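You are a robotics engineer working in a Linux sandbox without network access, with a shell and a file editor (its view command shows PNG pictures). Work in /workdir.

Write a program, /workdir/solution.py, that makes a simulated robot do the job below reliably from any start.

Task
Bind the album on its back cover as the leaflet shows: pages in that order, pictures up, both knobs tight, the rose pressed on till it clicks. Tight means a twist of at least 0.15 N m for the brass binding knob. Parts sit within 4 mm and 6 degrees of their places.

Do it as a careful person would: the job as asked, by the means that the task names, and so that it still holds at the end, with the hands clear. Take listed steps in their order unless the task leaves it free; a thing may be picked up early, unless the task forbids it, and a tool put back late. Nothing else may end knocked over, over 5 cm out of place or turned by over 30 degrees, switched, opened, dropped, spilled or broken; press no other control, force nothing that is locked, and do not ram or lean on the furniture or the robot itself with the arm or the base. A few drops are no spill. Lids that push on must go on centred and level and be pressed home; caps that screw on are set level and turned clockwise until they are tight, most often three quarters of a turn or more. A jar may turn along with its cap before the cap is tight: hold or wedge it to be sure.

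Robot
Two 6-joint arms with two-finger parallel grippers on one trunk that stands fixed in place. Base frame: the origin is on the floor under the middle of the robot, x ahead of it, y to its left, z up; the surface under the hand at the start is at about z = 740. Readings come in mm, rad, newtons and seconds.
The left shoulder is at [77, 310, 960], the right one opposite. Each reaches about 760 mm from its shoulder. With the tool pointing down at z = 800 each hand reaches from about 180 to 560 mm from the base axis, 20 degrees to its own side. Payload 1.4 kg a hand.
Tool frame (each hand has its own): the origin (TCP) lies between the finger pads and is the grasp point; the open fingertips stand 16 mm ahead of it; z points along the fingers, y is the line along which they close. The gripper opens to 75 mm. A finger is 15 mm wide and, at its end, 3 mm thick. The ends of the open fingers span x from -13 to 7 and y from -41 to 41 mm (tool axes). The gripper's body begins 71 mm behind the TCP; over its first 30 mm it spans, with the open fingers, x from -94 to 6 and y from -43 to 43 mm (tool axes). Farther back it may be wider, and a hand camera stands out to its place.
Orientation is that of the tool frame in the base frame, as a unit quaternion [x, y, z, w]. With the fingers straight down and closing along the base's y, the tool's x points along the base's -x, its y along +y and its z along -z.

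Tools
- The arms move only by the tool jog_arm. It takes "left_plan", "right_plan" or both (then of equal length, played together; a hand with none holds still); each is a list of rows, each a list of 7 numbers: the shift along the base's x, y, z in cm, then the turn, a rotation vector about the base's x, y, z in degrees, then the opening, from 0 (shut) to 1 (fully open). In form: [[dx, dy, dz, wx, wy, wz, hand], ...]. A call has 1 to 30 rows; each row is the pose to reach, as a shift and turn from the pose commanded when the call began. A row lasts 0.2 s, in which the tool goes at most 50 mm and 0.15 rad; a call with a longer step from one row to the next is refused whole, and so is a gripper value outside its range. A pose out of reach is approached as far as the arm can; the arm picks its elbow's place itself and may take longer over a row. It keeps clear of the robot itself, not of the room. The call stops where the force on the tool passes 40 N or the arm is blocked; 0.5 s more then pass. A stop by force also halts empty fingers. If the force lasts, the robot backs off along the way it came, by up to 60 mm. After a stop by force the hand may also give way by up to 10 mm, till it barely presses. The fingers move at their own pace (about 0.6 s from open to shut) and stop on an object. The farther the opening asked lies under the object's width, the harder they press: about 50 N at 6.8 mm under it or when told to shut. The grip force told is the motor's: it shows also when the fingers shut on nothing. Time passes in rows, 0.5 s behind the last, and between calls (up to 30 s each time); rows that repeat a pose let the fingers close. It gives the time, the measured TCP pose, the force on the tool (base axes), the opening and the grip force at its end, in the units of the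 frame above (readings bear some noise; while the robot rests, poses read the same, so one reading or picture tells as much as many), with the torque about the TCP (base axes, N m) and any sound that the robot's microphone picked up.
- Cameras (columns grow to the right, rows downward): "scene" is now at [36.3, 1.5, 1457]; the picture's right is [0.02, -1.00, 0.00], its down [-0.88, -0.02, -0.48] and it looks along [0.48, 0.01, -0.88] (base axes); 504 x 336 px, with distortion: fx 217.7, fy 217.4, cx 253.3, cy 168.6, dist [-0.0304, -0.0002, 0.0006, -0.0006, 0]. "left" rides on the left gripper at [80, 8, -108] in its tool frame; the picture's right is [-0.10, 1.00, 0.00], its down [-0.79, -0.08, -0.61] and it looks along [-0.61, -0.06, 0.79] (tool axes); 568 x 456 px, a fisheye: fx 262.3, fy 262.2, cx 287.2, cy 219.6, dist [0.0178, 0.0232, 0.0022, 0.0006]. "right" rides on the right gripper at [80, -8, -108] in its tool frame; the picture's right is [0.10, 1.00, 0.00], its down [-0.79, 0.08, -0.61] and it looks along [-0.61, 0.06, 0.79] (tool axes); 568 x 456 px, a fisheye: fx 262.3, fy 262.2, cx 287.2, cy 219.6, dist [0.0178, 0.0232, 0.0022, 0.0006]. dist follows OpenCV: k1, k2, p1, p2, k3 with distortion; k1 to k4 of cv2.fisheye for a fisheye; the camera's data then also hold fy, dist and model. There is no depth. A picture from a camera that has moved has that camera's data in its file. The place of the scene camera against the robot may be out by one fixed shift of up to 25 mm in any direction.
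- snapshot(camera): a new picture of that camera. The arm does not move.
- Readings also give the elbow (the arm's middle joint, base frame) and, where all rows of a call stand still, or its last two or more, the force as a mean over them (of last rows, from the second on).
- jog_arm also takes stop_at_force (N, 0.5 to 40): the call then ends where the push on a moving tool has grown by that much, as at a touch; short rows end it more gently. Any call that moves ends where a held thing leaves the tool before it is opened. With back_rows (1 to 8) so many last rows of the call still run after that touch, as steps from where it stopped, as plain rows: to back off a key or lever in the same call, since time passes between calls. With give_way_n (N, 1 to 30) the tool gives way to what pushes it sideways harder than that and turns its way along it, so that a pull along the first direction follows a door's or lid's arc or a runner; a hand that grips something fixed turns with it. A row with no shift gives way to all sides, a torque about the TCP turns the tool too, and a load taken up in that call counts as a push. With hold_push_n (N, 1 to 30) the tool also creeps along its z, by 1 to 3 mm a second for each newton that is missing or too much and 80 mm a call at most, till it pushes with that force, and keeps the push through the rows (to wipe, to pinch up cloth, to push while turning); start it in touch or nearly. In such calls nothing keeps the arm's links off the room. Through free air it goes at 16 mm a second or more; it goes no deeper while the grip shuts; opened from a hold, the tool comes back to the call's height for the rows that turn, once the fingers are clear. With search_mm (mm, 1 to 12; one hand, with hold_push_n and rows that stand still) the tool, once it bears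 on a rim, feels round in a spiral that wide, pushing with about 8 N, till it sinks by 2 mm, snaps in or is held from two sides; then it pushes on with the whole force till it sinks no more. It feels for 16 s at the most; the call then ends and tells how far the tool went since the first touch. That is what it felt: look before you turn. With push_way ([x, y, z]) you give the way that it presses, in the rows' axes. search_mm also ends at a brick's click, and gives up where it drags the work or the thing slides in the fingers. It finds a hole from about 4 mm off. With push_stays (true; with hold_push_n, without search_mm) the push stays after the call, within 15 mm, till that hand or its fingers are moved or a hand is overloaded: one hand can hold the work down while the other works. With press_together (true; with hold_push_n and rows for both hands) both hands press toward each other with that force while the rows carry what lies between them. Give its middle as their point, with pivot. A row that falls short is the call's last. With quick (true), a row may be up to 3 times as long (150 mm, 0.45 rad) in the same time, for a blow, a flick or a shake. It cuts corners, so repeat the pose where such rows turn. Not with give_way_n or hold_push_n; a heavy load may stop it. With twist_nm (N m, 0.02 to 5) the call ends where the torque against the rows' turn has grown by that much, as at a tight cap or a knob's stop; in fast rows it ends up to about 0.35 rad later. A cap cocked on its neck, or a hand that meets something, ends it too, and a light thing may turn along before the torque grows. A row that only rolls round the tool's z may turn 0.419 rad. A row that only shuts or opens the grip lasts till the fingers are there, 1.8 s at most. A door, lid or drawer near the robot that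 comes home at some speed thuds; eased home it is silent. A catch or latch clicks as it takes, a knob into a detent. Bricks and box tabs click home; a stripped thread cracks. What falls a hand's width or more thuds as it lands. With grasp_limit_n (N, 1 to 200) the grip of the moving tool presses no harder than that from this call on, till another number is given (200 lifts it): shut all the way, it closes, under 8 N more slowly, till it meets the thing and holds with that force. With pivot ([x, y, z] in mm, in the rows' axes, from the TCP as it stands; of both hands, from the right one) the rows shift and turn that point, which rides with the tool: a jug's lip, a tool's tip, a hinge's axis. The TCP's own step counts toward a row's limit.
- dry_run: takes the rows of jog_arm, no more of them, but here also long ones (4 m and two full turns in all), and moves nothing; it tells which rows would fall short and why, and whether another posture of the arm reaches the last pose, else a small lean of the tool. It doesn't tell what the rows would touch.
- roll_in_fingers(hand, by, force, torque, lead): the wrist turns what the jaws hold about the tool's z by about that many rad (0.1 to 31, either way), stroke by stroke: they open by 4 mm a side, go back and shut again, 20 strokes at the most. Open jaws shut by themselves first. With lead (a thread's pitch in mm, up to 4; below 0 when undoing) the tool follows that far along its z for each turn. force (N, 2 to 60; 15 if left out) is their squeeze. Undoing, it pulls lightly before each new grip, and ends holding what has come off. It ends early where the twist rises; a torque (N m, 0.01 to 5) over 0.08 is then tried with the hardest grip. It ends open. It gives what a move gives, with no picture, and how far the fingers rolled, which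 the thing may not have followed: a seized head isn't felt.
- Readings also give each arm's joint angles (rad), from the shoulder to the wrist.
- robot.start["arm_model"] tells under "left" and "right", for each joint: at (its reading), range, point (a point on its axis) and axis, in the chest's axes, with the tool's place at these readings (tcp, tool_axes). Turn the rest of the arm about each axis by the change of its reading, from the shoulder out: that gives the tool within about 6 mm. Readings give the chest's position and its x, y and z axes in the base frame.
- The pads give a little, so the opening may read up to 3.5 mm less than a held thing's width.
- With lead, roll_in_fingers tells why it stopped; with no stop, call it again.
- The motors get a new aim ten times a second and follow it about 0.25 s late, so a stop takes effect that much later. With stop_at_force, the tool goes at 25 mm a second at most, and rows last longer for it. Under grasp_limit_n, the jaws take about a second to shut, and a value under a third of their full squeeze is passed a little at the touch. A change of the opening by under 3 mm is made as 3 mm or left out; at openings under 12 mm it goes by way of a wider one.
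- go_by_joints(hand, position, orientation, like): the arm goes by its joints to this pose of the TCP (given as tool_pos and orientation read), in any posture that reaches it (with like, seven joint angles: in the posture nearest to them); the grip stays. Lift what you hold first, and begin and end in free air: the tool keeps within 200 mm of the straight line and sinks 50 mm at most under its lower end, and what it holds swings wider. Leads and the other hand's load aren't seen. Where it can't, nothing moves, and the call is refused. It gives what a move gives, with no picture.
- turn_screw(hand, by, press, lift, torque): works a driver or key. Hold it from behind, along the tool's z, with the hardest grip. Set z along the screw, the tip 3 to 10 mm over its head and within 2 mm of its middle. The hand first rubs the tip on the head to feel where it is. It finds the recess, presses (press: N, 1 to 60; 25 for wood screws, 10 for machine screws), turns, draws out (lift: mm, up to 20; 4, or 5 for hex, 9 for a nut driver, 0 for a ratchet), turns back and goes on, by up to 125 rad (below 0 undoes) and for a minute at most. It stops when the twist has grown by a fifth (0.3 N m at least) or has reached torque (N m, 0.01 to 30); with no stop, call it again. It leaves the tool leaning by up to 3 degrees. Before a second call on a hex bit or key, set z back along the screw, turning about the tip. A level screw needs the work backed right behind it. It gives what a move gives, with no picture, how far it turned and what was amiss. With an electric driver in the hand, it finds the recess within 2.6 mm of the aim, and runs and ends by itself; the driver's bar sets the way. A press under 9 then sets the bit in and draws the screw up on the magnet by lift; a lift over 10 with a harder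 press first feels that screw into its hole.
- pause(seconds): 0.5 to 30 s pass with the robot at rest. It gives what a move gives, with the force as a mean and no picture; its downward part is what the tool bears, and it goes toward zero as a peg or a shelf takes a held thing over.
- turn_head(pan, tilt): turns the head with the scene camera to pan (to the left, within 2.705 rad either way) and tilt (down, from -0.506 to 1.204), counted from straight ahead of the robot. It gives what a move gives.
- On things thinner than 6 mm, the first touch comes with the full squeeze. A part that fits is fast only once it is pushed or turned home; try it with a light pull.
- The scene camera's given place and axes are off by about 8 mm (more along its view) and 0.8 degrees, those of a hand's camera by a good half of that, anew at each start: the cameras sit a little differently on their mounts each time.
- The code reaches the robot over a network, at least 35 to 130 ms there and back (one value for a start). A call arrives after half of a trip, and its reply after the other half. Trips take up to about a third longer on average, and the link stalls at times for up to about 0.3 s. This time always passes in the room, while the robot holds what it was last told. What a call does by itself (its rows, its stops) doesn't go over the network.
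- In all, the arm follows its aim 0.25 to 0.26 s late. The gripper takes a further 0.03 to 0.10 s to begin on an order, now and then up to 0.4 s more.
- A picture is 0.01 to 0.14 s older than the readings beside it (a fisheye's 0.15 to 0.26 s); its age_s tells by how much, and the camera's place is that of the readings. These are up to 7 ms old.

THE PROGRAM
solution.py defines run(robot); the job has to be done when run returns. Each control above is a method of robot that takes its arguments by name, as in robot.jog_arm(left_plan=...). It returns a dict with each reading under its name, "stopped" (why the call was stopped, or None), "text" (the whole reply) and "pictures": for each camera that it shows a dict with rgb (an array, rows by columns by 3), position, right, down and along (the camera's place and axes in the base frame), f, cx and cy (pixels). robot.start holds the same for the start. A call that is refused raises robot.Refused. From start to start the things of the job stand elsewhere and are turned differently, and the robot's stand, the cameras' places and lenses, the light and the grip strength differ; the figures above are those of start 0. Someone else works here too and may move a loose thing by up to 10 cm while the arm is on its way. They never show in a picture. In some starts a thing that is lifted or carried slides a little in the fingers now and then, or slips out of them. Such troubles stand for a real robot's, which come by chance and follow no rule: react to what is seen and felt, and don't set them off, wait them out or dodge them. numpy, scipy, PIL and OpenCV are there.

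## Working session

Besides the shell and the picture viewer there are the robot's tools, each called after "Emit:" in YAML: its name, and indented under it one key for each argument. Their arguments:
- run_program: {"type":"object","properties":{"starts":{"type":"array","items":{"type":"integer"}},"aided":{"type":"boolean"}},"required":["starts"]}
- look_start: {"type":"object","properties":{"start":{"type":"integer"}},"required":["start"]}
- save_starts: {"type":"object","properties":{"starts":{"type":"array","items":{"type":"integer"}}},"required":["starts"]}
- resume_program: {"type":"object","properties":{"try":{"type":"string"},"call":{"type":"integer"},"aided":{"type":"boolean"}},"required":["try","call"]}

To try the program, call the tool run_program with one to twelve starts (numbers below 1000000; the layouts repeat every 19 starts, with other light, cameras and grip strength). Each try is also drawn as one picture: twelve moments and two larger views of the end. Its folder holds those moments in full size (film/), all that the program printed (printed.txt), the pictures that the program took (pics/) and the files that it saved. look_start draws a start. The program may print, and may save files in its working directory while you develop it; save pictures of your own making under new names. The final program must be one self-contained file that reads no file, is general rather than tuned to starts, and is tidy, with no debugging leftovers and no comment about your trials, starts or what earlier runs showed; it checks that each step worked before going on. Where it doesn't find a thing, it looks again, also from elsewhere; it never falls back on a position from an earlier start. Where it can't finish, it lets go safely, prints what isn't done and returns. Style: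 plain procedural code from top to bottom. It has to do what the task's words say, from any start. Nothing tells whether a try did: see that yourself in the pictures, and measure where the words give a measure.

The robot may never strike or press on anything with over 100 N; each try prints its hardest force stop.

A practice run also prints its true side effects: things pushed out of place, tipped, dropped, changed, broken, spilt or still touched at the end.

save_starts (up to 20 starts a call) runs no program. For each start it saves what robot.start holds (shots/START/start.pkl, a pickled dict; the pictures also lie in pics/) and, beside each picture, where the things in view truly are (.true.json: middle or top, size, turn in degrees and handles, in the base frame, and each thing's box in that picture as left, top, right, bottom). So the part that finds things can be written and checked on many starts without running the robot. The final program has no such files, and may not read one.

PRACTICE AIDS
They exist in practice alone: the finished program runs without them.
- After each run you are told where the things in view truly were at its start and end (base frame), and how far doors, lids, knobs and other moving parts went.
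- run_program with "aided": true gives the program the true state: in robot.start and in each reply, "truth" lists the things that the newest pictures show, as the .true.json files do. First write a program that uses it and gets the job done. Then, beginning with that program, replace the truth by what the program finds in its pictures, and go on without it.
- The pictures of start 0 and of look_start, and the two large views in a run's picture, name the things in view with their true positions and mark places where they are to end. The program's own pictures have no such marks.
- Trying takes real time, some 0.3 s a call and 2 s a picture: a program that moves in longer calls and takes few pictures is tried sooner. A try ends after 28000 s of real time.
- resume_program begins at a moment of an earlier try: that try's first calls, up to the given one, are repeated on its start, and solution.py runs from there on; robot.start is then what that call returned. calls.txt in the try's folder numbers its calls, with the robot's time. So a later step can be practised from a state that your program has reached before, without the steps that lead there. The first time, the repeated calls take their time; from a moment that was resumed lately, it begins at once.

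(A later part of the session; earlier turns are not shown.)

```bash
cd /workdir && ls src dev && wc -l src/* && cat build.sh && cat src/a_head.py
```

```text
dev:
__pycache__
data.py
geo.py
grid.py
kin.py
main_probe.py
main_settle.py
main_survey.py
pics_007_start0.pkl
pics_007_start12.pkl
pics_007_start18.pkl
pics_007_start5.pkl
plot.py
reg16.pkl
replay.py
rose.pkl
samples.pkl
sheet.py
state.pkl
state.py
state_014_start11_326.pkl
state_016_start11_23.pkl
state_017_start11_54.pkl
state_018_start11_32.pkl
state_020_start11_66.pkl
state_021_start11_16.pkl
state_024_start11_49.pkl
t1.py
t10.py
t11.py
t12.py
t13.py
t14.py
t15.py
t16.py
t17.py
t18.py
t19.py
t2.py
t20.py
t21.py
t22.py
t23.py
t24.py
t25.py
t26.py
t27.py
t28.py
t29.py
t3.py
t30.py
t31.py
t32.py
t33.py
t34.py
t35.py
t36.py
t4.py
t5.py
t6.py
t7.py
t8.py
t9.py

src:
a_head.py
b_arm.py
c_cam.py
d_setup.py
dev.py
e_parts.py
f_plan.py
g_act.py
z_main.py
  139 src/a_head.py
  255 src/b_arm.py
  306 src/c_cam.py
   92 src/d_setup.py
   45 src/dev.py
  346 src/e_parts.py
  131 src/f_plan.py
  167 src/g_act.py
   57 src/z_main.py
 1538 total
#!/bin/bash
# ./build.sh MAIN  -> dev build with logging
cd /workdir; cat src/[a-y]_*.py ${1:-src/z_main.py} src/dev.py > solution.py; python3 -m py_compile solution.py
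"""Bind the board album: thread pages and spacer rings on the posts, screw on the knobs, press on the rose.

Lengths are in mm. A pose is a 4x4 matrix. The hand cameras are located on the grid of the project board,
so all things are measured in one frame that does not depend on the arms' readings.
"""
import cv2
import numpy as np
from scipy.spatial.transform import Rotation

SIDE = {"left": 1, "right": -1}
JOINTS = [0, 1, 3, 4, 5, 6]
STIFFNESS = np.array([80.0, 80, 80, 10, 10, 10])
OPENING = 75.0
TABLE_Z = 740.0
BOARD_Z = 748.0
BOARD_HALF = np.array([170.0, 420.0])
BOARD_FROM_JIG = np.array([-45.0, 0.0])
LABEL_AT, LABEL_HALF = np.array([-152.0, -368.0]), np.array([11.0, 44.0])
GRID = 20.0
WOOD = [0.15, -0.55], [0.5, -0.12]
TRAVEL_Z = 836.0
CLEAR_Z = 818.0
LAG = np.array([0, 0, 2.8])
NEAREST_X = 150.0
LEAFLET_SLOPE = 0.45
UP = np.array([0.0, 0.0, 1.0])
# Outline of a finger as its camera sees it: tool x, thickness outward from the pad, tool z.
FINGER = np.array([[9.7, 14, -35], [8.8, 6.3, -13.7], [6.9, 2.8, 16], [6.9, 0, 16], [-6.1, 0, 16], [-40.8, 0, -35]])

# Points on the shut fingers, and on the gripper's body and camera, in the tool frame.
FINGER_POINTS = np.array([[x, side * y, z] for z, thick, xs in ((16, 3, (-6, 0, 7)), (8, 4, (-11, 7)), (0, 5, (-17, -4, 8)),
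                                                               (-15, 7, (-27, -9, 9)), (-35, 14, (-41, -15, 10)))
                          for x in xs for y in (0.1, thick) for side in (-1, 1)])
BULK_POINTS = np.array([[x, y, -71.0] for x in (-94, -60, -27, 6) for y in (-45, 0, 45)]
                       + [[x, y, z] for x, z in ((58, -100), (80, -98), (100, -112)) for y in (-25, 0, 25)])
GRIP_STYLES = np.array([[pitch, lift] for pitch in (-30, -20, -10, 0, 5, 10, 15, 20, 25, 30, 35, 40) for lift in (0, 2.5)])
RELAY_COST = 6.0

JIG_HALF = np.array([68.0, 91.0])
COVER_HALF = np.array([57.5, 80.0])
COVER_SLAB = 4.0
HOLES = np.array([[32.0, 63.0], [-32.0, 63.0]])
# A post is a shaft with a collar, over which it narrows to its tip. Heights are above the board.
SHAFT_RADIUS, COLLAR_RADIUS, TIP_RADIUS = 2.4, 3.0, 2.0
COLLAR_Z, POST_TOP = 41.5, 48.5
# A knob starts this high on its thread, which has a lead of 1 mm. The stud is this tall.
THREAD_START, STUD = 5.7, 6.0
TIGHT = 0.24
PLAQUE_AT = np.array([0.0, -25.0])
PLAQUE_HALF = np.array([30.0, 25.0])
# The rose as two flat balls: height of the middle, radius and half thickness.
BLOSSOM, ROSE_BASE = (12.5, 17.5, 6.5), (3.0, 9.0, 4.0)
# A part's pose has its origin in the middle of its underside. tint is its colour against the board's.
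PAGE = dict(count=1, half=np.array([54.0, 76.0]), slab=3.0, plaque=11.0, height=11.0, hole=4.0, grip_z=4.5, room=22)
PARTS = {
    "red page": dict(PAGE, tint=(0.8, -0.07)),
    "teal page": dict(PAGE, tint=(-0.58, 0.0)),
    "yellow page": dict(PAGE, tint=(0.25, -0.9)),
    "front cover": dict(PAGE, half=COVER_HALF, slab=4.0, plaque=12.0, height=18.0, hole=3.5, grip_z=5.5, tint=(0.29, 0.42)),
    "ring": dict(count=6, radius=9.0, height=8.0, hole=3.6, rim=(8.9, 0.8, 7.2), bore=(3.5, 7.2, 7.2), grip_z=1.5, room=14, rights_from=45),
    "knob": dict(count=2, radius=12.0, height=12.0, rim=(11.5, 0.0, 10.6), grip_z=2.5, room=16, rights_from=45),
    "rose": dict(count=1, radius=17.5, height=20.0, grip_z=5.0, room=20, rights_from=10),
}

arms = {}
world = dict(loose=[], placed=[])


class Setback(Exception):
    """A step didn't work and has to be taken up anew."""


def require(condition, trouble):
    if not condition:
        raise Setback(trouble)


# ---------------------------------------------------------------- poses

def pose(place, yaw=0.0):
    T = np.eye(4)
    T[:3, :3] = Rotation.from_euler("z", yaw, degrees=True).as_matrix()
    T[:3, 3] = place
    return T


def hand_pose(place, yaw, pitch=0.0):
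    """Fingers down, leaning by pitch so that they point away from the camera's side."""
    T = pose(place, yaw)
    T[:3, :3] = T[:3, :3] @ Rotation.from_euler("y", 180 - pitch, degrees=True).as_matrix()
    return T


def nudge(T, step):
    """Shift a pose by step[:3] and turn it about its own origin by the rotation vector step[3:]."""
    N = T.copy()
    N[:3, 3] += step[:3]
    if len(step) == 6:
        N[:3, :3] = Rotation.from_rotvec(step[3:]).as_matrix() @ T[:3, :3]
    return N


def gap(T, T0):
    """The step that nudges T0 to T."""
    return np.r_[T[:3, 3] - T0[:3, 3], Rotation.from_matrix(T[:3, :3] @ T0[:3, :3].T).as_rotvec()]


def apply(T, points):
    return np.asarray(points, float) @ T[:3, :3].T + T[:3, 3]


def inverse(T):
    return np.linalg.inv(T)


def frame(axes, place):
    u, _, vt = np.linalg.svd(np.array(axes, float).T)
    T = np.eye(4)
    T[:3, :3] = u @ vt
    T[:3, 3] = place
    return T


def length(v):
    return np.linalg.norm(v, axis=-1)


def wrap(angle, period=360.0):
    return (angle + period / 2) % period - period / 2


def yaw_of(T):
    return np.degrees(np.arctan2(T[1, 0], T[0, 0]))


def tilt_of(T):
    return np.degrees(np.arccos(np.clip(T[2, 2], -1, 1)))
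```

```bash
cd /workdir && cat src/b_arm.py
```

```text
# ---------------------------------------------------------------- arm model

def set_up_arm(start, hand):
    model = start["arm_model"][hand]
    chest = np.array(start["chest position"], float)
    axes = np.array(model["axis"])[JOINTS]
    arm = dict(hand=hand, at=np.array(model["at"])[JOINTS], limits=np.array(model["range"])[JOINTS],
               points=np.array(model["point"])[JOINTS] + chest, axes=axes / length(axes)[:, None],
               home=frame(model["tool_axes"], model["tcp"] + chest), opening=OPENING,
               samples=[], errors=0 * ERROR_PRIOR, doubt=np.diag(ERROR_PRIOR ** 2), local=None, load=None, parked=False)
    arm["told_mount"] = arm["mount"] = told_mount(hand)
    measure_links(arm)
    arms[hand] = arm
    note_readings(start)
    arm["command"] = arm["read"]


def told_mount(hand):
    place = np.array([80.0, 8 * SIDE[hand], -108])
    along = np.array([0, 0, -4.0]) - place
    along /= length(along)
    right = np.array([place[1], -place[0], 0]) / -length(place[:2])
    return frame([right, np.cross(along, right), along], place)


def note_readings(reply):
    world["clicks"] = world.get("clicks", 0) + any(word in str(reply.get("heard")) for word in ("snap", "click"))
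    for hand, arm in arms.items():
        T = np.eye(4)
        T[:3, :3] = Rotation.from_quat(reply[hand + "_orientation"]).as_matrix()
        T[:3, 3] = reply[hand + "_tool_pos"]
        arm.update(read=T, q=np.array(reply[hand + "_joint angles"])[JOINTS], width=reply[hand + "_gripper_width"],
                   force=np.array(reply.get(hand + "_mean force", reply[hand + "_force"])),
                   moment=np.array(reply[hand + "_moment"]))


def kinematics(arm, q):
    """Tool pose, Jacobian and joint places at joint angles q."""
    R, t = np.eye(3), np.zeros(3)
    axes, places = np.empty((6, 3)), np.empty((6, 3))
    turns = Rotation.from_rotvec(arm["axes"] * (q - arm["at"])[:, None]).as_matrix()
    for j, (axis, point, turn) in enumerate(zip(arm["axes"], arm["points"], turns)):
        axes[j], places[j] = R @ axis, R @ point + t
        t = t + R @ (point - turn @ point)
        R = R @ turn
    T = np.eye(4)
    T[:3, :3], T[:3, 3] = R, t
    T = T @ arm["home"]
    return T, np.vstack([np.cross(axes, T[:3, 3] - places).T, axes.T]), places


def measure_links(arm):
    """The arm's links in its own plane, as complex numbers, with the arm pointing ahead and the tool down."""
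    q = arm["at"] * [0, 1, 1, 1, 0, 0] + [0, 0, 0, 0, np.pi / 2, 0]
    T, jacobian, _ = kinematics(arm, q)
    q[3] += np.arctan2(T[0, 2], -T[2, 2]) * np.sign(jacobian[4, 3])
    T, jacobian, places = kinematics(arm, q)
    wrist = np.r_[places[5, :2], places[4, 2]]
    flat = np.vstack([places[:4], wrist])[:, [0, 2]] @ [1, 1j]
    arm.update(square_q=q, square=T[:3, :3], wrist=apply(inverse(T), wrist), shoulder=flat[1] - flat[0].real,
               links=np.diff(flat[1:]), signs=np.sign(jacobian[[5, 4, 4, 4, 3, 5], range(6)]))


def solve_joints(arm, T):
    """Joint angles that put the tool at a pose, or at each of a stack of poses; NaN where it is out of reach."""
    poses = np.reshape(T, (-1, 4, 4))
    wrist = poses[:, :3, :3] @ arm["wrist"] + poses[:, :3, 3]
    out = (wrist[:, :2] - arm["points"][0, :2]) @ [1, 1j]
    facing = Rotation.from_rotvec(-np.angle(out)[:, None] * UP)
    pitch, lean, roll = (facing * Rotation.from_matrix(poses[:, :3, :3] @ arm["square"].T)).as_euler("YXZ").T
    upper, fore, drop = arm["links"]
    span = np.abs(out) + 1j * wrist[:, 2] - drop * np.exp(-1j * pitch) - arm["shoulder"]
    cosine = (np.abs(span) ** 2 - abs(upper) ** 2 - abs(fore) ** 2) / (2 * abs(upper) * abs(fore))
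    elbow = np.arccos(np.clip(cosine, -1, 1)) + np.angle(fore / upper)
    shoulder = np.angle((upper + fore * np.exp(-1j * elbow)) / span)
    turns = np.stack([np.angle(out), shoulder, elbow, pitch - shoulder - elbow, lean, roll], 1)
    q = arm["square_q"] + turns * arm["signs"]
    q[(np.abs(cosine) > 1) | np.any((q < arm["limits"][:, 0]) | (q > arm["limits"][:, 1]), 1)] = np.nan
    return q.reshape(*np.shape(T)[:-2], 6)


# Joint offsets, sag of four joints under gravity, place of the base, what is left of the camera's mounting,
# and shifts that grow with each joint's angle.
ERROR_PRIOR = np.r_[np.radians([1.5, 1, 1, 4, 4, 4]), 0.02, 0.02, 0.05, 0.05, 15, 15, 8, 1, 1, 1, np.radians([0.4] * 3),
                    np.repeat([12, 12, 12, 12, 6, 1], 3)]
ERROR_NOISE = np.r_[0.8, 0.8, 0.8, np.radians([0.2] * 3)]


def error_terms(arm, q):
    """How each error of the arm moves the true tool away from where it is read."""
    T, jacobian, places = kinematics(arm, q)
    lever = np.cross(jacobian[3:].T, apply(T, [-44, 0, -130]) - places)[:, 2] / 1000
    shift = np.eye(6)[:, :3]
    return np.hstack([jacobian, (jacobian * lever)[:, 1:5], shift, np.kron(np.eye(2), T[:3, :3]),
                      np.kron(q - [0, 0.7, 1.2, 1, np.pi / 2, 0], shift)])


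def reading_error(arm, q):
    error = error_terms(arm, q) @ arm["errors"]
    if arm["local"] is not None:
        near_q, rest = arm["local"]
        error = error + rest * np.exp(-np.sum((q - near_q) ** 2) / 0.3)
    return error


def true_tool(arm):
    return nudge(arm["read"], reading_error(arm, arm["q"]))


def command_for(arm, T):
    """The pose to command so that the true tool stands at T, or None where that is out of reach."""
    command = T
    for _ in range(4):
        q = solve_joints(arm, command)
        if np.isnan(q[0]):
            return None
        last, command = command, nudge(T, -reading_error(arm, q))
    return last


def learn_errors(arm):
    """Fit the arm's errors to all camera poses measured so far."""
    information, pull = np.diag(ERROR_PRIOR ** -2), 0
    to_tool = inverse(arm["mount"])
    for q, terms, read, camera in arm["samples"]:
        error = gap(camera @ to_tool, read)
        weighted = terms.T / ERROR_NOISE ** 2
        information, pull = information + weighted @ terms, pull + weighted @ error
    arm["doubt"] = np.linalg.inv(information)
    arm["errors"] = arm["doubt"] @ pull
    arm["local"] = q, error - terms @ arm["errors"]


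# ---------------------------------------------------------------- moving

def send(robot, arm, commands, opening=None, **options):
    """Play commanded poses. Returns whether they were played to the end."""
    if opening is not None:
        arm["opening"] = float(np.clip(opening, 0, OPENING))
    for first in range(0, len(commands), 30):
        part = commands[first:first + 30]
        steps = [gap(T, arm["command"]) for T in part]
        rows = [[float(v) for v in (*(s[:3] / 10), *np.degrees(s[3:]), arm["opening"] / OPENING)] for s in steps]
        reply = robot.jog_arm(**{arm["hand"] + "_plan": rows}, **options)
        note_readings(reply)
        arm["stopped"] = reply["stopped"] or ""
        whole = not arm["stopped"] and "out of reach" not in reply["text"]
        arm["command"] = part[-1] if whole else arm["read"]
        if arm["load"] and ("left the tool" in arm["stopped"] or arm["width"] < arm["load"]["width"] - 6):
            thing, arm["load"] = arm["load"], None
            world["lost_at"] = (true_tool(arm) @ thing["in_hand"])[:3, 3]
            raise Setback(f"the {thing['kind']} slipped out of the fingers")
        if not whole:
            return False
    return True


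def fill_rows(start, poses, stride=45.0):
    """Put poses in between, so that no row is too long."""
    rows = []
    for T in poses:
        step = gap(T, start)
        count = int(max(length(step[:3]) / stride, length(step[3:]) / 0.14)) + 1
        rows += [nudge(start, step * k / count) for k in range(1, count + 1)]
        start = T
    return rows


def hand_outline(arm):
    """Outer points of the hand and of what it holds, in the tool frame."""
    points = [FINGER_POINTS + np.sign(FINGER_POINTS) * [0, arm["opening"] / 2, 0], BULK_POINTS]
    if arm["load"]:
        for T, half, radius, _ in blocks_of(dict(arm["load"], pose=arm["load"]["in_hand"])):
            points.append(apply(T, [[x, y, 0] * np.r_[half + radius, 0] for x in (-1, 1) for y in (-1, 1)]))
    return np.vstack(points)


def keep_clear(arm, command, wall=True):
    """Raise a commanded pose over the album and draw it back from the leaflet, within the arm's reach."""
    q = solve_joints(arm, command)
    points = apply(nudge(command, reading_error(arm, arm["q"] if np.isnan(q[0]) else q)), hand_outline(arm))
    rise = max(0, CLEAR_Z - points[:, 2].min())
    back = max(0, beyond_leaflet(points + rise * UP).max() + 12) if wall and "board" in world else 0
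    command = nudge(command, [-back, 0, rise])
    inward = np.r_[arm["points"][0, :2] - command[:2, 3], 0]
    for pull in range(0, 60, 5):
        T = nudge(command, inward * pull / length(inward))
        if solve_joints(arm, T)[2] > 0.4:
            return T
    return command


def swing(arm, T0, T1):
    """Poses from T0 to T1 along the joints, no lower than the line between the ends."""
    q0, q1 = solve_joints(arm, np.array([T0, T1]))
    q0 = arm["q"] if np.isnan(q0[0]) else q0
    count = int(max(length(gap(T1, T0)[:3]) / 36, np.abs(q1 - q0).max() / 0.11)) + 1
    poses = [T0]
    for share in np.arange(1, count) / count:
        T = kinematics(arm, q0 + share * (q1 - q0))[0]
        T[2, 3] = max(T[2, 3], T0[2, 3] + share * (T1[2, 3] - T0[2, 3]))
        poses.append(T)
    return poses + [T1]


def travel(robot, arm, T, opening=None):
    """Rise, swing across and sink to the true pose T, with the other arm out of the way. Returns whether it got there."""
    end = command_for(arm, T)
    if end is None:
        return False
    for other in arms.values():
        if other is not arm and not other["parked"] and "board" in world:
            arm["parked"] = True
            park(robot, other)
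    arm["parked"] = False
    for _ in range(3):
        start, over = keep_clear(arm, arm["command"], False), keep_clear(arm, end, False)
        way = [keep_clear(arm, T) for T in swing(arm, start, over)]
        whole = send(robot, arm, fill_rows(arm["command"], [start, *way, over, over, end]), opening)
        lag = gap(arm["read"], arm["command"])
        if arm["stopped"] or whole and length(lag[:3]) < 14 and length(lag[3:]) < 0.035:
            return whole
        arm["command"] = arm["read"]
    return False


def park(robot, arm):
    side = SIDE[arm["hand"]]
    arm["parked"] = travel(robot, arm, hand_pose([270, 430 * side, 960], 20 * side), OPENING)


def slide(robot, arm, step, opening=None, **options):
    """Shift the tool in a straight line from where it is commanded. Returns whether it went all the way."""
    return send(robot, arm, fill_rows(arm["command"], [nudge(arm["command"], step)], 15), opening, **options)


def set_fingers(robot, arm, opening, **options):
    send(robot, arm, [arm["command"]] * 2, opening, **options)


def come_down(robot, arm, command, point, **options):
    """Sink onto a commanded pose, always by the same stroke, so that the joints' friction acts alike each time."""
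    out = np.r_[command[:2, 3] - arm["points"][0, :2], 0]
    turn = 0.045 * out / length(out) + 0.03 * UP
    high = nudge(command, 18 * UP)
    rocked = nudge(high, np.r_[np.cross(turn, high[:3, 3] - apply(high, point)), turn])
    rows = fill_rows(arm["command"], [rocked, rocked] + [nudge(command, z * UP) for z in (18, 12, 7, 3, 0)])
    return send(robot, arm, rows, **options)


def pressing(arm, command, force):
    """The command under which the soft joints press straight down with this force, while the tool stays where it is."""
    q = solve_joints(arm, command)
    T, jacobian, _ = kinematics(arm, arm["q"] if np.isnan(q[0]) else q)
    return nudge(command, jacobian @ (jacobian[2] * -force / 1000 / STIFFNESS))
```

```bash
cd /workdir && cat src/c_cam.py src/d_setup.py
```

```text
# ---------------------------------------------------------------- cameras

def project(pic, points, camera=None):
    camera = pic["pose"] if camera is None else camera
    p = (np.asarray(points, float) - camera[:3, 3]) @ camera[:3, :3]
    k = pic["dist"]
    if pic["model"] == "fisheye":
        radius = np.hypot(p[..., 0], p[..., 1]) + 1e-9
        angle = np.arctan2(radius, p[..., 2])
        a2 = angle ** 2
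        scale = angle * (1 + a2 * (k[0] + a2 * (k[1] + a2 * (k[2] + a2 * k[3])))) / radius
        x, y = p[..., 0] * scale, p[..., 1] * scale
    else:
        depth = np.maximum(p[..., 2], 1e-3)
        a, b = p[..., 0] / depth, p[..., 1] / depth
        r2 = np.minimum(a * a + b * b, 4)
        scale = 1 + r2 * (k[0] + r2 * (k[1] + r2 * k[4]))
        x = a * scale + 2 * k[2] * a * b + k[3] * (r2 + 2 * a * a)
        y = b * scale + k[2] * (r2 + 2 * b * b) + 2 * k[3] * a * b
    return np.stack([pic["f"] * x + pic["cx"], pic["fy"] * y + pic["cy"]], -1)


def fisheye_rays(pic):
    rows, columns = pic["rgb"].shape[:2]
    x, y = np.meshgrid((np.arange(columns) - pic["cx"]) / pic["f"], (np.arange(rows) - pic["cy"]) / pic["fy"])
    radius = np.hypot(x, y) + 1e-9
    table = np.linspace(0, 1.6, 2000)
    angle = np.interp(radius, table * np.polyval([*pic["dist"][::-1], 1], table ** 2), table)
    return np.stack([x / radius * np.sin(angle), y / radius * np.sin(angle), np.cos(angle)], -1)


def on_plane(camera, rays, z):
    ways = rays @ camera[:3, :3].T
    return camera[:3, 3] + ways * ((z - camera[2, 3]) / np.minimum(ways[..., 2], -1e-3))[..., None]


def blur(image, sigma):
    return cv2.GaussianBlur(image, (0, 0), sigma)


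def sample(image, pixels, smooth=False):
    pixels = pixels.astype(np.float32)
    return cv2.remap(image, pixels[..., 0], pixels[..., 1], cv2.INTER_CUBIC if smooth else cv2.INTER_LINEAR)


def plane_points(low, high, z, step):
    """A raster on a level plane; its rows run along x, its columns along y."""
    x, y = np.meshgrid(*map(np.arange, low[:2], high[:2], np.ones(2) * step), indexing="ij")
    return np.stack([x, y, np.full(x.shape, z)], -1)


def take_picture(robot, camera):
    pic = dict(robot.snapshot(camera=camera)["pictures"][camera], camera=camera)
    pic["pose"] = frame([pic["right"], pic["down"], pic["along"]], pic["position"])
    pic["colour"] = pic["rgb"].astype(np.float32)
    pic["grey"] = pic["colour"] @ np.array([0.3, 0.55, 0.15], np.float32)
    return pic


def tint_of(colour):
    """Red over green and blue over green, as logarithms: this hardly changes in a shadow."""
    return np.log((np.maximum(colour[..., [0, 2]], 0) + 4) / (np.maximum(colour[..., 1:2], 0) + 4))


def gripper_mask(pic, arm):
    """The pixels that the gripper leaves free."""
    free = np.ones(pic["grey"].shape, np.uint8)
    shapes = [np.array([[x, y, z] for x in (-94, 6) for y in (-48, 48) for z in (-71, -101)], float)]
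    for side in (-1, 1):
        outline = np.vstack([FINGER, [[10, 27, -71], [-66, 0, -71], [10, 0, -71]]])
        outline[:, 1] = side * (arm["width"] / 2 + outline[:, 1])
        shapes += [outline[1:6], outline[[0, 1, 5, 6, 7, 8]]]
    for shape in shapes:
        hull = cv2.convexHull(np.round(project(pic, shape, arm["mount"])).astype(np.int32))
        cv2.fillConvexPoly(free, hull, 0)
    free[int(project(pic, [6, 0, -71], arm["mount"])[1]):] = 0
    free &= arm["rays"][..., 2] > 0.47
    return cv2.erode(free, np.ones((5, 5)), borderValue=0) > 0


def find_edges(image, pixels, normals, reach, way=None):
    """For each point the strongest step in the image along its normal: offset in pixels, and height."""
    offsets = np.arange(-reach - 1, reach + 1.1, 0.5)
    profile = sample(image, pixels[:, None] + offsets[None, :, None] * normals[:, None], True)
    steps = (profile[:, 2:] - profile[:, :-2]).reshape(len(pixels), len(offsets) - 2, -1)
    steps = length(steps) if way is None else np.einsum("nkc,nc->nk", steps, way)
    offsets = offsets[1:-1]
    peaks = (steps[:, 1:-1] >= steps[:, :-2]) & (steps[:, 1:-1] > steps[:, 2:])
    merit = np.where(peaks, steps[:, 1:-1] * np.exp(-0.5 * (offsets[1:-1] / reach) ** 2), 0)
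    n, k = np.arange(len(pixels)), merit.argmax(1) + 1
    a, b, c = steps[n, k - 1], steps[n, k], steps[n, k + 1]
    fine = np.clip((a - c) / np.minimum(2 * (a - 2 * b + c), -1e-9), -0.5, 0.5)
    return offsets[k] + 0.5 * fine, np.where(merit.max(1) > 0, b, 0)


def outline_pixels(pic, points, outward, tangents, camera=None):
    """Where outline points show in the picture, and the outward normal there."""
    pixels = project(pic, points, camera)
    along = project(pic, points + 0.1 * tangents, camera) - pixels
    normals = np.stack([along[:, 1], -along[:, 0]], 1) / length(along)[:, None]
    side = np.sum(normals * (project(pic, points + 0.1 * outward, camera) - pixels), 1)
    return pixels, normals * np.where(side < 0, -1, 1)[:, None]


def robust_step(jacobian, offsets, weights, prior, away, scale):
    """Least squares with little weight for outliers; away is how far the estimate is from its prior."""
    step = np.zeros(jacobian.shape[1])
    for spread in scale * np.array([4, 2, 1.4, 1, 1]):
        w = weights / (1 + ((offsets - jacobian @ step) / spread) ** 2) ** 2 / scale ** 2
        step = np.linalg.solve(jacobian.T @ (jacobian * w[:, None]) + prior, jacobian.T @ (w * offsets) - prior @ away)
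    return step


def calibrate_mount(arm, pics):
    """Find where the camera sits on its hand from the outline of the open fingers."""
    points, outward, tangents = [], [], []
    for side in (-1, 1):
        corners = FINGER * [1, side, 1] + [0, side * OPENING / 2, 0]
        for a, b, count, out in zip(corners, corners[1:], (8, 10, 3, 4, 14), (side, side, 0, -side, -side)):
            shares = np.linspace(0.15, 0.85, count) if count > 3 else np.full(count, 0.5)
            points += [a + (b - a) * s for s in shares]
            tangents += [b - a] * count
            outward += [[0, out, 0] if out else [1, 0, 0]] * count
    points, outward, tangents = np.array(points), np.array(outward, float), np.array(tangents)
    pic, told = pics[0], arm["told_mount"]
    grey = np.mean([p["grey"] for p in pics], 0)
    _, normals = outline_pixels(pic, points, outward, tangents, told)
    shifts = np.stack(np.meshgrid(np.arange(-9, 9.1, 0.6), np.arange(-9, 9.1, 0.6), np.arange(-18, 18.1, 1.2)), -1)
    shifts = shifts.reshape(-1, 3) @ told[:3, :3].T
    pixels = project(pic, points - shifts[:, None], told)
    level = np.log(blur(grey, 1) + 10)
    contrast = sample(level, pixels + 1.5 * normals) - sample(level, pixels - 1.5 * normals)
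    mount = nudge(told, shifts[np.clip(contrast, -0.1, 0.5).sum(1).argmax()])
    prior = np.diag(np.r_[[10.0] * 3, np.radians([0.15] * 3)] ** -2)
    for reach in (4, 3, 2, 2):
        pixels, normals = outline_pixels(pic, points, outward, tangents, mount)
        offsets, heights = find_edges(blur(grey, 0.6), pixels, normals, reach, np.ones((len(points), 1)))
        jacobian = np.stack([np.sum((project(pic, points, nudge(mount, d)) - pixels) * normals, 1) / 1e-4
                             for d in np.eye(6) * 1e-4], 1)
        mount = nudge(mount, robust_step(jacobian, offsets, heights > 2.5, prior, gap(mount, told), 0.5))
    arm["mount"] = mount
    return np.mean((np.abs(offsets) < 1) & (heights > 2.5)) > 0.6


# ---------------------------------------------------------------- locating a hand camera on the board's grid

def board_pixels(pic, arm, camera):
    """The pixels that show bare board. Also notes the board's tint in the picture."""
    spots = on_plane(camera, arm["rays"], BOARD_Z)
    inside = np.all(np.abs(spots[..., :2] - world["board"]) < BOARD_HALF, -1) & pic["free"]
    near = length(spots - camera[:3, 3]) < 2.4 * (camera[2, 3] - BOARD_Z)
    tint, light = tint_of(blur(pic["colour"], 1.5)), blur(pic["grey"], 3)
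    expected = arm.get("tint", np.array([-0.05, -0.05]))
    like = inside & (length(tint - expected) < (0.12 if "tint" in arm else 0.4))
    pic["tint"] = expected
    if like.sum() < 500:
        return like & False
    counts, xs, ys = np.histogram2d(*tint[like].T, bins=80, range=[[-0.8, 0.8]] * 2, weights=light[like] ** 2)
    i, j = np.unravel_index(blur(counts, 1).argmax(), counts.shape)
    pic["tint"] = np.median(tint[like & (length(tint - [xs[i] + 0.01, ys[j] + 0.01]) < 0.08)], 0)
    bare = inside & near & (length(tint - pic["tint"]) < 0.11)
    bare &= np.hypot(*np.gradient(np.log(blur(pic["grey"], 1.3) + 4))) < 0.035
    if bare.any():
        bare &= light > 0.4 * np.percentile(light[bare], 70)
    bare = cv2.morphologyEx(bare.astype(np.uint8), cv2.MORPH_CLOSE, np.ones((3, 3)))
    return cv2.erode(bare, np.ones((7, 7))) > 0


def line_image(pic, bare, sigma):
    """Thin bright lines on the bare board, and the noise in that image."""
    mask = bare.astype(np.float32)
    fine, wide = (blur(pic["grey"] * mask, s) / (blur(mask, s) + 1e-3) for s in (sigma, 2.5 * sigma))
    lines = (fine - wide) * mask
    noise = 1.48 * np.median(np.abs(lines[bare])) + 1e-3
    return np.clip(lines, -4 * noise, 4 * noise).astype(np.float32), noise


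def search_grid_attitude(pic, arm, camera, bare, span):
    """The tilt, turn and height of the camera that make the grid square and of the right size."""
    lines, _ = line_image(pic, bare, 1.0)
    spots = on_plane(camera, arm["rays"][bare], BOARD_Z)
    middle = np.average(spots, 0, length(spots - camera[:3, 3]) ** -4)
    raster = plane_points(middle - 128, middle + 127.5, BOARD_Z, 1.0)
    window = np.exp(-0.5 * (length(raster - middle) / 75) ** 2).astype(np.float32)
    turns, scales = np.meshgrid(np.radians(np.arange(-span, span + 0.1, 0.4)), np.arange(0.87, 1.15, 0.007))

    def squareness(tilt_x, tilt_y):
        tilted = nudge(camera, np.radians([0, 0, 0, tilt_x, tilt_y, 0]))
        image = cv2.copyMakeBorder(sample(lines, project(pic, raster, tilted)) * window, 0, 256, 0, 256, 0)
        spectrum = np.fft.fftshift(length(cv2.dft(image, flags=cv2.DFT_COMPLEX_OUTPUT)))
        score = sum(sample(spectrum, 256 + (512 * order / GRID / scales)[..., None] * np.dstack([np.sin(a), np.cos(a)]))
                    for order in (2, 3, 4) for a in (turns, turns + np.pi / 2))
        best = np.unravel_index(score.argmax(), score.shape)
        return score[best], tilt_x, tilt_y, turns[best], scales[best]

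    tilts = np.arange(-span, span + 0.1, 2)
    best = max(squareness(a, b) for a in tilts for b in tilts)
    for step in (1, 0.5):
        best = max(squareness(best[1] + a * step, best[2] + b * step) for a in (-1, 0, 1) for b in (-1, 0, 1))
    _, tilt_x, tilt_y, turn, scale = best
    camera = nudge(camera, np.radians([0, 0, 0, tilt_x, tilt_y, 0]))
    return nudge(camera, np.array([0, 0, (camera[2, 3] - BOARD_Z) * (1 / scale - 1), 0, 0, -turn]))


def fit_grid(pic, arm, camera, bare, prior):
    """Refine the camera's pose on the grid lines. Returns it and how far the lines stand out of the noise."""
    corner = world["board"] - BOARD_HALF
    rays = arm["rays"][bare]
    light = blur(pic["grey"], 3)[bare]
    spots = on_plane(camera, rays, BOARD_Z)
    votes = line_image(pic, bare, 1.0)[0][bare] * length(spots - camera[:3, 3]) ** -2
    for axis in (0, 1):
        phase = np.bincount(((spots[:, axis] - corner[axis]) * 4 // 1).astype(int) % 80, votes, 80)
        phase = np.convolve(np.tile(phase, 3), np.hanning(13), "same")[80:160]
        camera = nudge(camera, -np.eye(3)[axis] * wrap((phase.argmax() + 0.5) / 4, GRID))
    first = camera
    for sigma, rounds in ((2.2, 3), (1.4, 3), (0.9, 5)):
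        lines, noise = line_image(pic, bare, sigma)
        lines, noise = lines[bare], noise * 3.5 * sigma
        narrow, wide = np.hypot(sigma, 0.9), np.hypot(2.5 * sigma, 0.9)
        for _ in range(rounds):
            spots = on_plane(camera, rays, BOARD_Z)
            sight = spots - camera[:3, 3]
            model, jacobian = 0, 0
            for axis in (0, 1):
                normal = np.eye(3)[axis] - np.outer(sight[:, axis] / sight[:, 2], UP)
                zoom = pic["f"] / length(sight) / length(normal)
                off = wrap(spots[:, axis] - corner[axis], GRID) * zoom
                a, b = (np.exp(-0.5 * (off / s) ** 2) / s for s in (narrow, wide))
                model = model + light * zoom * (a - b)
                slope = light * zoom ** 2 * off * (b / wide ** 2 - a / narrow ** 2)
                jacobian = jacobian + slope[:, None] * np.hstack([normal, np.cross(sight, normal)])
            gain = model @ lines / (model @ model)
            if gain <= 0:
                return camera, 0.0
            jacobian = jacobian * gain / noise
            camera = nudge(camera, np.linalg.solve(jacobian.T @ jacobian + prior, jacobian.T @ (lines - gain * model)
                                                   / noise - prior @ gap(camera, first)))
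    return camera, gain * length(model) / noise


# Lightness at half weight and two colour differences, so that a part's edge outweighs its shadow's.
EDGE_CHANNELS = np.array([[1 / 6, 1, 0], [1 / 6, -1, -1], [1 / 6, 0, 1]], np.float32)
GRID_PRIOR = np.diag(np.r_[3, 3, 2, np.radians([0.6] * 3)] ** -2)


def hand_picture(robot, arm):
    pic = take_picture(robot, arm["hand"])
    if "rays" not in arm:
        arm["rays"] = fisheye_rays(pic)
    pic.update(read=pic["pose"] @ inverse(arm["told_mount"]), q=arm["q"], free=gripper_mask(pic, arm))
    pic["read"][:3, 3] = arm["read"][:3, 3]
    pic["edges"] = blur(np.sqrt(pic["colour"] + 2), 0.6) @ EDGE_CHANNELS
    pic["pose"] = nudge(pic["read"], reading_error(arm, arm["q"])) @ arm["mount"]
    return pic


def keep_sample(arm, pic):
    arm["samples"].append((pic["q"], error_terms(arm, pic["q"]), pic["read"], pic["pose"]))
    arm["tint"] = pic["tint"]
    learn_errors(arm)


def pick_cell(pic, camera, expected, doubt):
    """The grid repeats. Shift the camera by whole cells, so that the board's edges and the back cover show in their places."""
    raster = plane_points(world["board"] - BOARD_HALF - 60, world["board"] + BOARD_HALF + 60, BOARD_Z, 4.0)
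    pixels, ways = project(pic, raster, camera), camera[:3, 3] - raster
    seen = (sample(pic["free"].astype(np.float32), pixels) > 0.99) & (ways[..., 2] > 0.45 * length(ways))
    colour = sample(blur(pic["colour"], 1), pixels)
    tint = tint_of(colour) - pic["tint"]
    board, wood = seen & (length(tint * [1, 0.6]) < 0.045), seen & within(tint, *WOOD)
    board &= colour[..., 1] > 0.5 * np.median(colour[board, 1]) if board.any() else False

    def misfit(shift):
        places = raster[board] + shift
        wrong = np.sum((off_board(places) > 4) | (box_distance(places[:, :2] - world["jig"], COVER_HALF) < -4))
        wrong += np.sum(off_board(raster[wood] + shift) < -4)
        return wrong / 10 + 3 * np.log1p(((camera[:2, 3] + shift[:2] - expected[:2, 3]) / (doubt[:2] + 2)) ** 2 / 2).sum()

    shifts = plane_points([-GRID] * 2, [GRID + 1] * 2, 0, GRID).reshape(-1, 3)
    trace("cell", np.sort([misfit(s) for s in shifts])[:3], min(shifts, key=misfit), level=3)
    return nudge(camera, min(shifts, key=misfit))


def look(robot, arm):
    """A picture of a hand's camera with its true pose. "located" tells whether the grid confirmed that pose."""
    pic = hand_picture(robot, arm)
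    expected = pic["pose"]
    terms = error_terms(arm, arm["q"])
    doubt = np.sqrt(np.diag(terms @ arm["doubt"] @ terms.T) + ERROR_NOISE ** 2)
    bare = board_pixels(pic, arm, expected)
    pic["located"] = False
    if bare.sum() > 2500:
        starts = [lambda: expected, lambda: search_grid_attitude(pic, arm, expected, bare, 2)]
        for start in starts[::-1] if doubt[3:].max() > 0.008 else starts:
            camera, score = fit_grid(pic, arm, start(), bare, GRID_PRIOR)
            if score > 10:
                camera = pick_cell(pic, camera, expected, doubt)
            change = np.abs(gap(camera, expected))
            trace("look", score, change * D6, doubt * D6, level=3)
            if score > 10 and np.all(change < np.r_[7, 7, 7, [0.025] * 3] + 4 * doubt * [1, 1, 1, 0.5, 0.5, 0.5]):
                pic.update(pose=camera, located=True)
                keep_sample(arm, pic)
                break
    pic["tool"] = pic["pose"] @ inverse(arm["mount"])
    return pic
# ---------------------------------------------------------------- getting to know the place

def bearing_to(arm, place):
    out = np.asarray(place)[:2] - arm["points"][0, :2]
    return np.degrees(np.arctan2(out[1], out[0]))


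def back_cover_match(pic, middle, reach, step):
    """The place near middle that looks most like the dark back cover in its four light brackets."""
    half = np.array([80.0, 102.0])
    raster = plane_points(middle - reach - half, middle + reach + half, BOARD_Z + 4, step)
    pixels = project(pic, raster)
    image = np.log(sample(pic["grey"], pixels) + 10)
    x, y = np.abs(plane_points(-half, half + step / 2, 0, step)[..., :2]).transpose(2, 0, 1)
    template = np.where((x < 57.5) & (y < 80), -1.0, np.where((x > 33) & (x < 68) & (y > 56) & (y < 91), 0.3, 0))
    if "free" in pic:
        seen = sample(pic["free"].astype(np.float32), pixels) > 0.99
        image = np.where(seen, image, np.median(image[seen]) - 0.4)
    score = cv2.matchTemplate(image.astype(np.float32), template.astype(np.float32), cv2.TM_CCOEFF_NORMED)
    i, j = np.unravel_index(score.argmax(), score.shape)
    return raster[i, j, :2] + half, score[i, j]


def find_back_cover(robot):
    for pan, tilt in ((0.15, 1.0), (-0.2, 0.9), (0.5, 0.9)):
        robot.turn_head(pan=pan, tilt=tilt)
        place, score = back_cover_match(take_picture(robot, "scene"), np.array([480.0, 50.0]), np.array([200, 400]), 2.5)
        if score > 0.6:
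            world["jig"], world["board"] = place, place + BOARD_FROM_JIG
            return True
    return False


def view_pose(arm, place, turn, height, back):
    """A pose that looks at place with the hand turned from its bearing; the fingers stay behind the place."""
    yaw = bearing_to(arm, place) + turn
    ahead = np.array([np.cos(np.radians(yaw)), np.sin(np.radians(yaw))])
    for pitch in (0, 10, 20, 30, 40):
        spot = np.asarray(place)[:2] + ahead * (back - 2.5 * pitch)
        T = hand_pose([*spot, height], yaw, pitch)
        q = solve_joints(arm, T)
        if q[2] > 0.6 and q[3] < 1.48:
            return T
    return None


def calibrate(robot, arm):
    """Look at the back cover from several sides, to tie the arm's readings and its camera to the board."""
    pics = []
    for turn in (0, 45, -45, 20, -20, 65, -65):
        T = view_pose(arm, world["jig"], turn, 900, 30)
        if T is None or not travel(robot, arm, T, OPENING):
            continue
        pic = hand_picture(robot, arm)
        bare = board_pixels(pic, arm, pic["pose"])
        if bare.sum() < 5000:
            continue
        pic["pose"] = search_grid_attitude(pic, arm, pic["pose"], bare, 4 if pics else 8)
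        place, match = back_cover_match(pic, world["jig"], 60, 1.0)
        if match < 0.6:
            continue
        if not any(other["samples"] for other in arms.values()):
            world["jig"], world["board"] = place, place + BOARD_FROM_JIG
        pic["pose"] = nudge(pic["pose"], np.r_[world["jig"] - place, 0])
        bare = board_pixels(pic, arm, pic["pose"])
        pic["pose"], score = fit_grid(pic, arm, pic["pose"], bare, GRID_PRIOR / 10)
        trace("calibrate", arm["hand"], turn, match, score)
        if score < 10:
            continue
        pic["located"] = True
        pics.append(pic)
        mounted = calibrate_mount(arm, pics)
        keep_sample(arm, pic)
        if len(pics) >= 3 and mounted:
            return pics
    return None




def survey(robot, arm):
    """Pictures of the arm's side of the board."""
    pics = []
    for dx, dy, pitch in ((-110, 150, 0), (-110, 350, 0), (20, 380, 20), (20, 150, 20)):
        place = np.maximum(world["jig"] + [dx, dy * SIDE[arm["hand"]]], [320, -np.inf])
        poses = [hand_pose([place[0] - back, place[1], 910], bearing_to(arm, place) / 2, pitch) for back in range(0, 200, 20)]
        for T, q in zip(poses, solve_joints(arm, np.array(poses))):
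            if q[2] > 0.6:
                if travel(robot, arm, T, 0):
                    pics.append(look(robot, arm))
                break
    return pics
```

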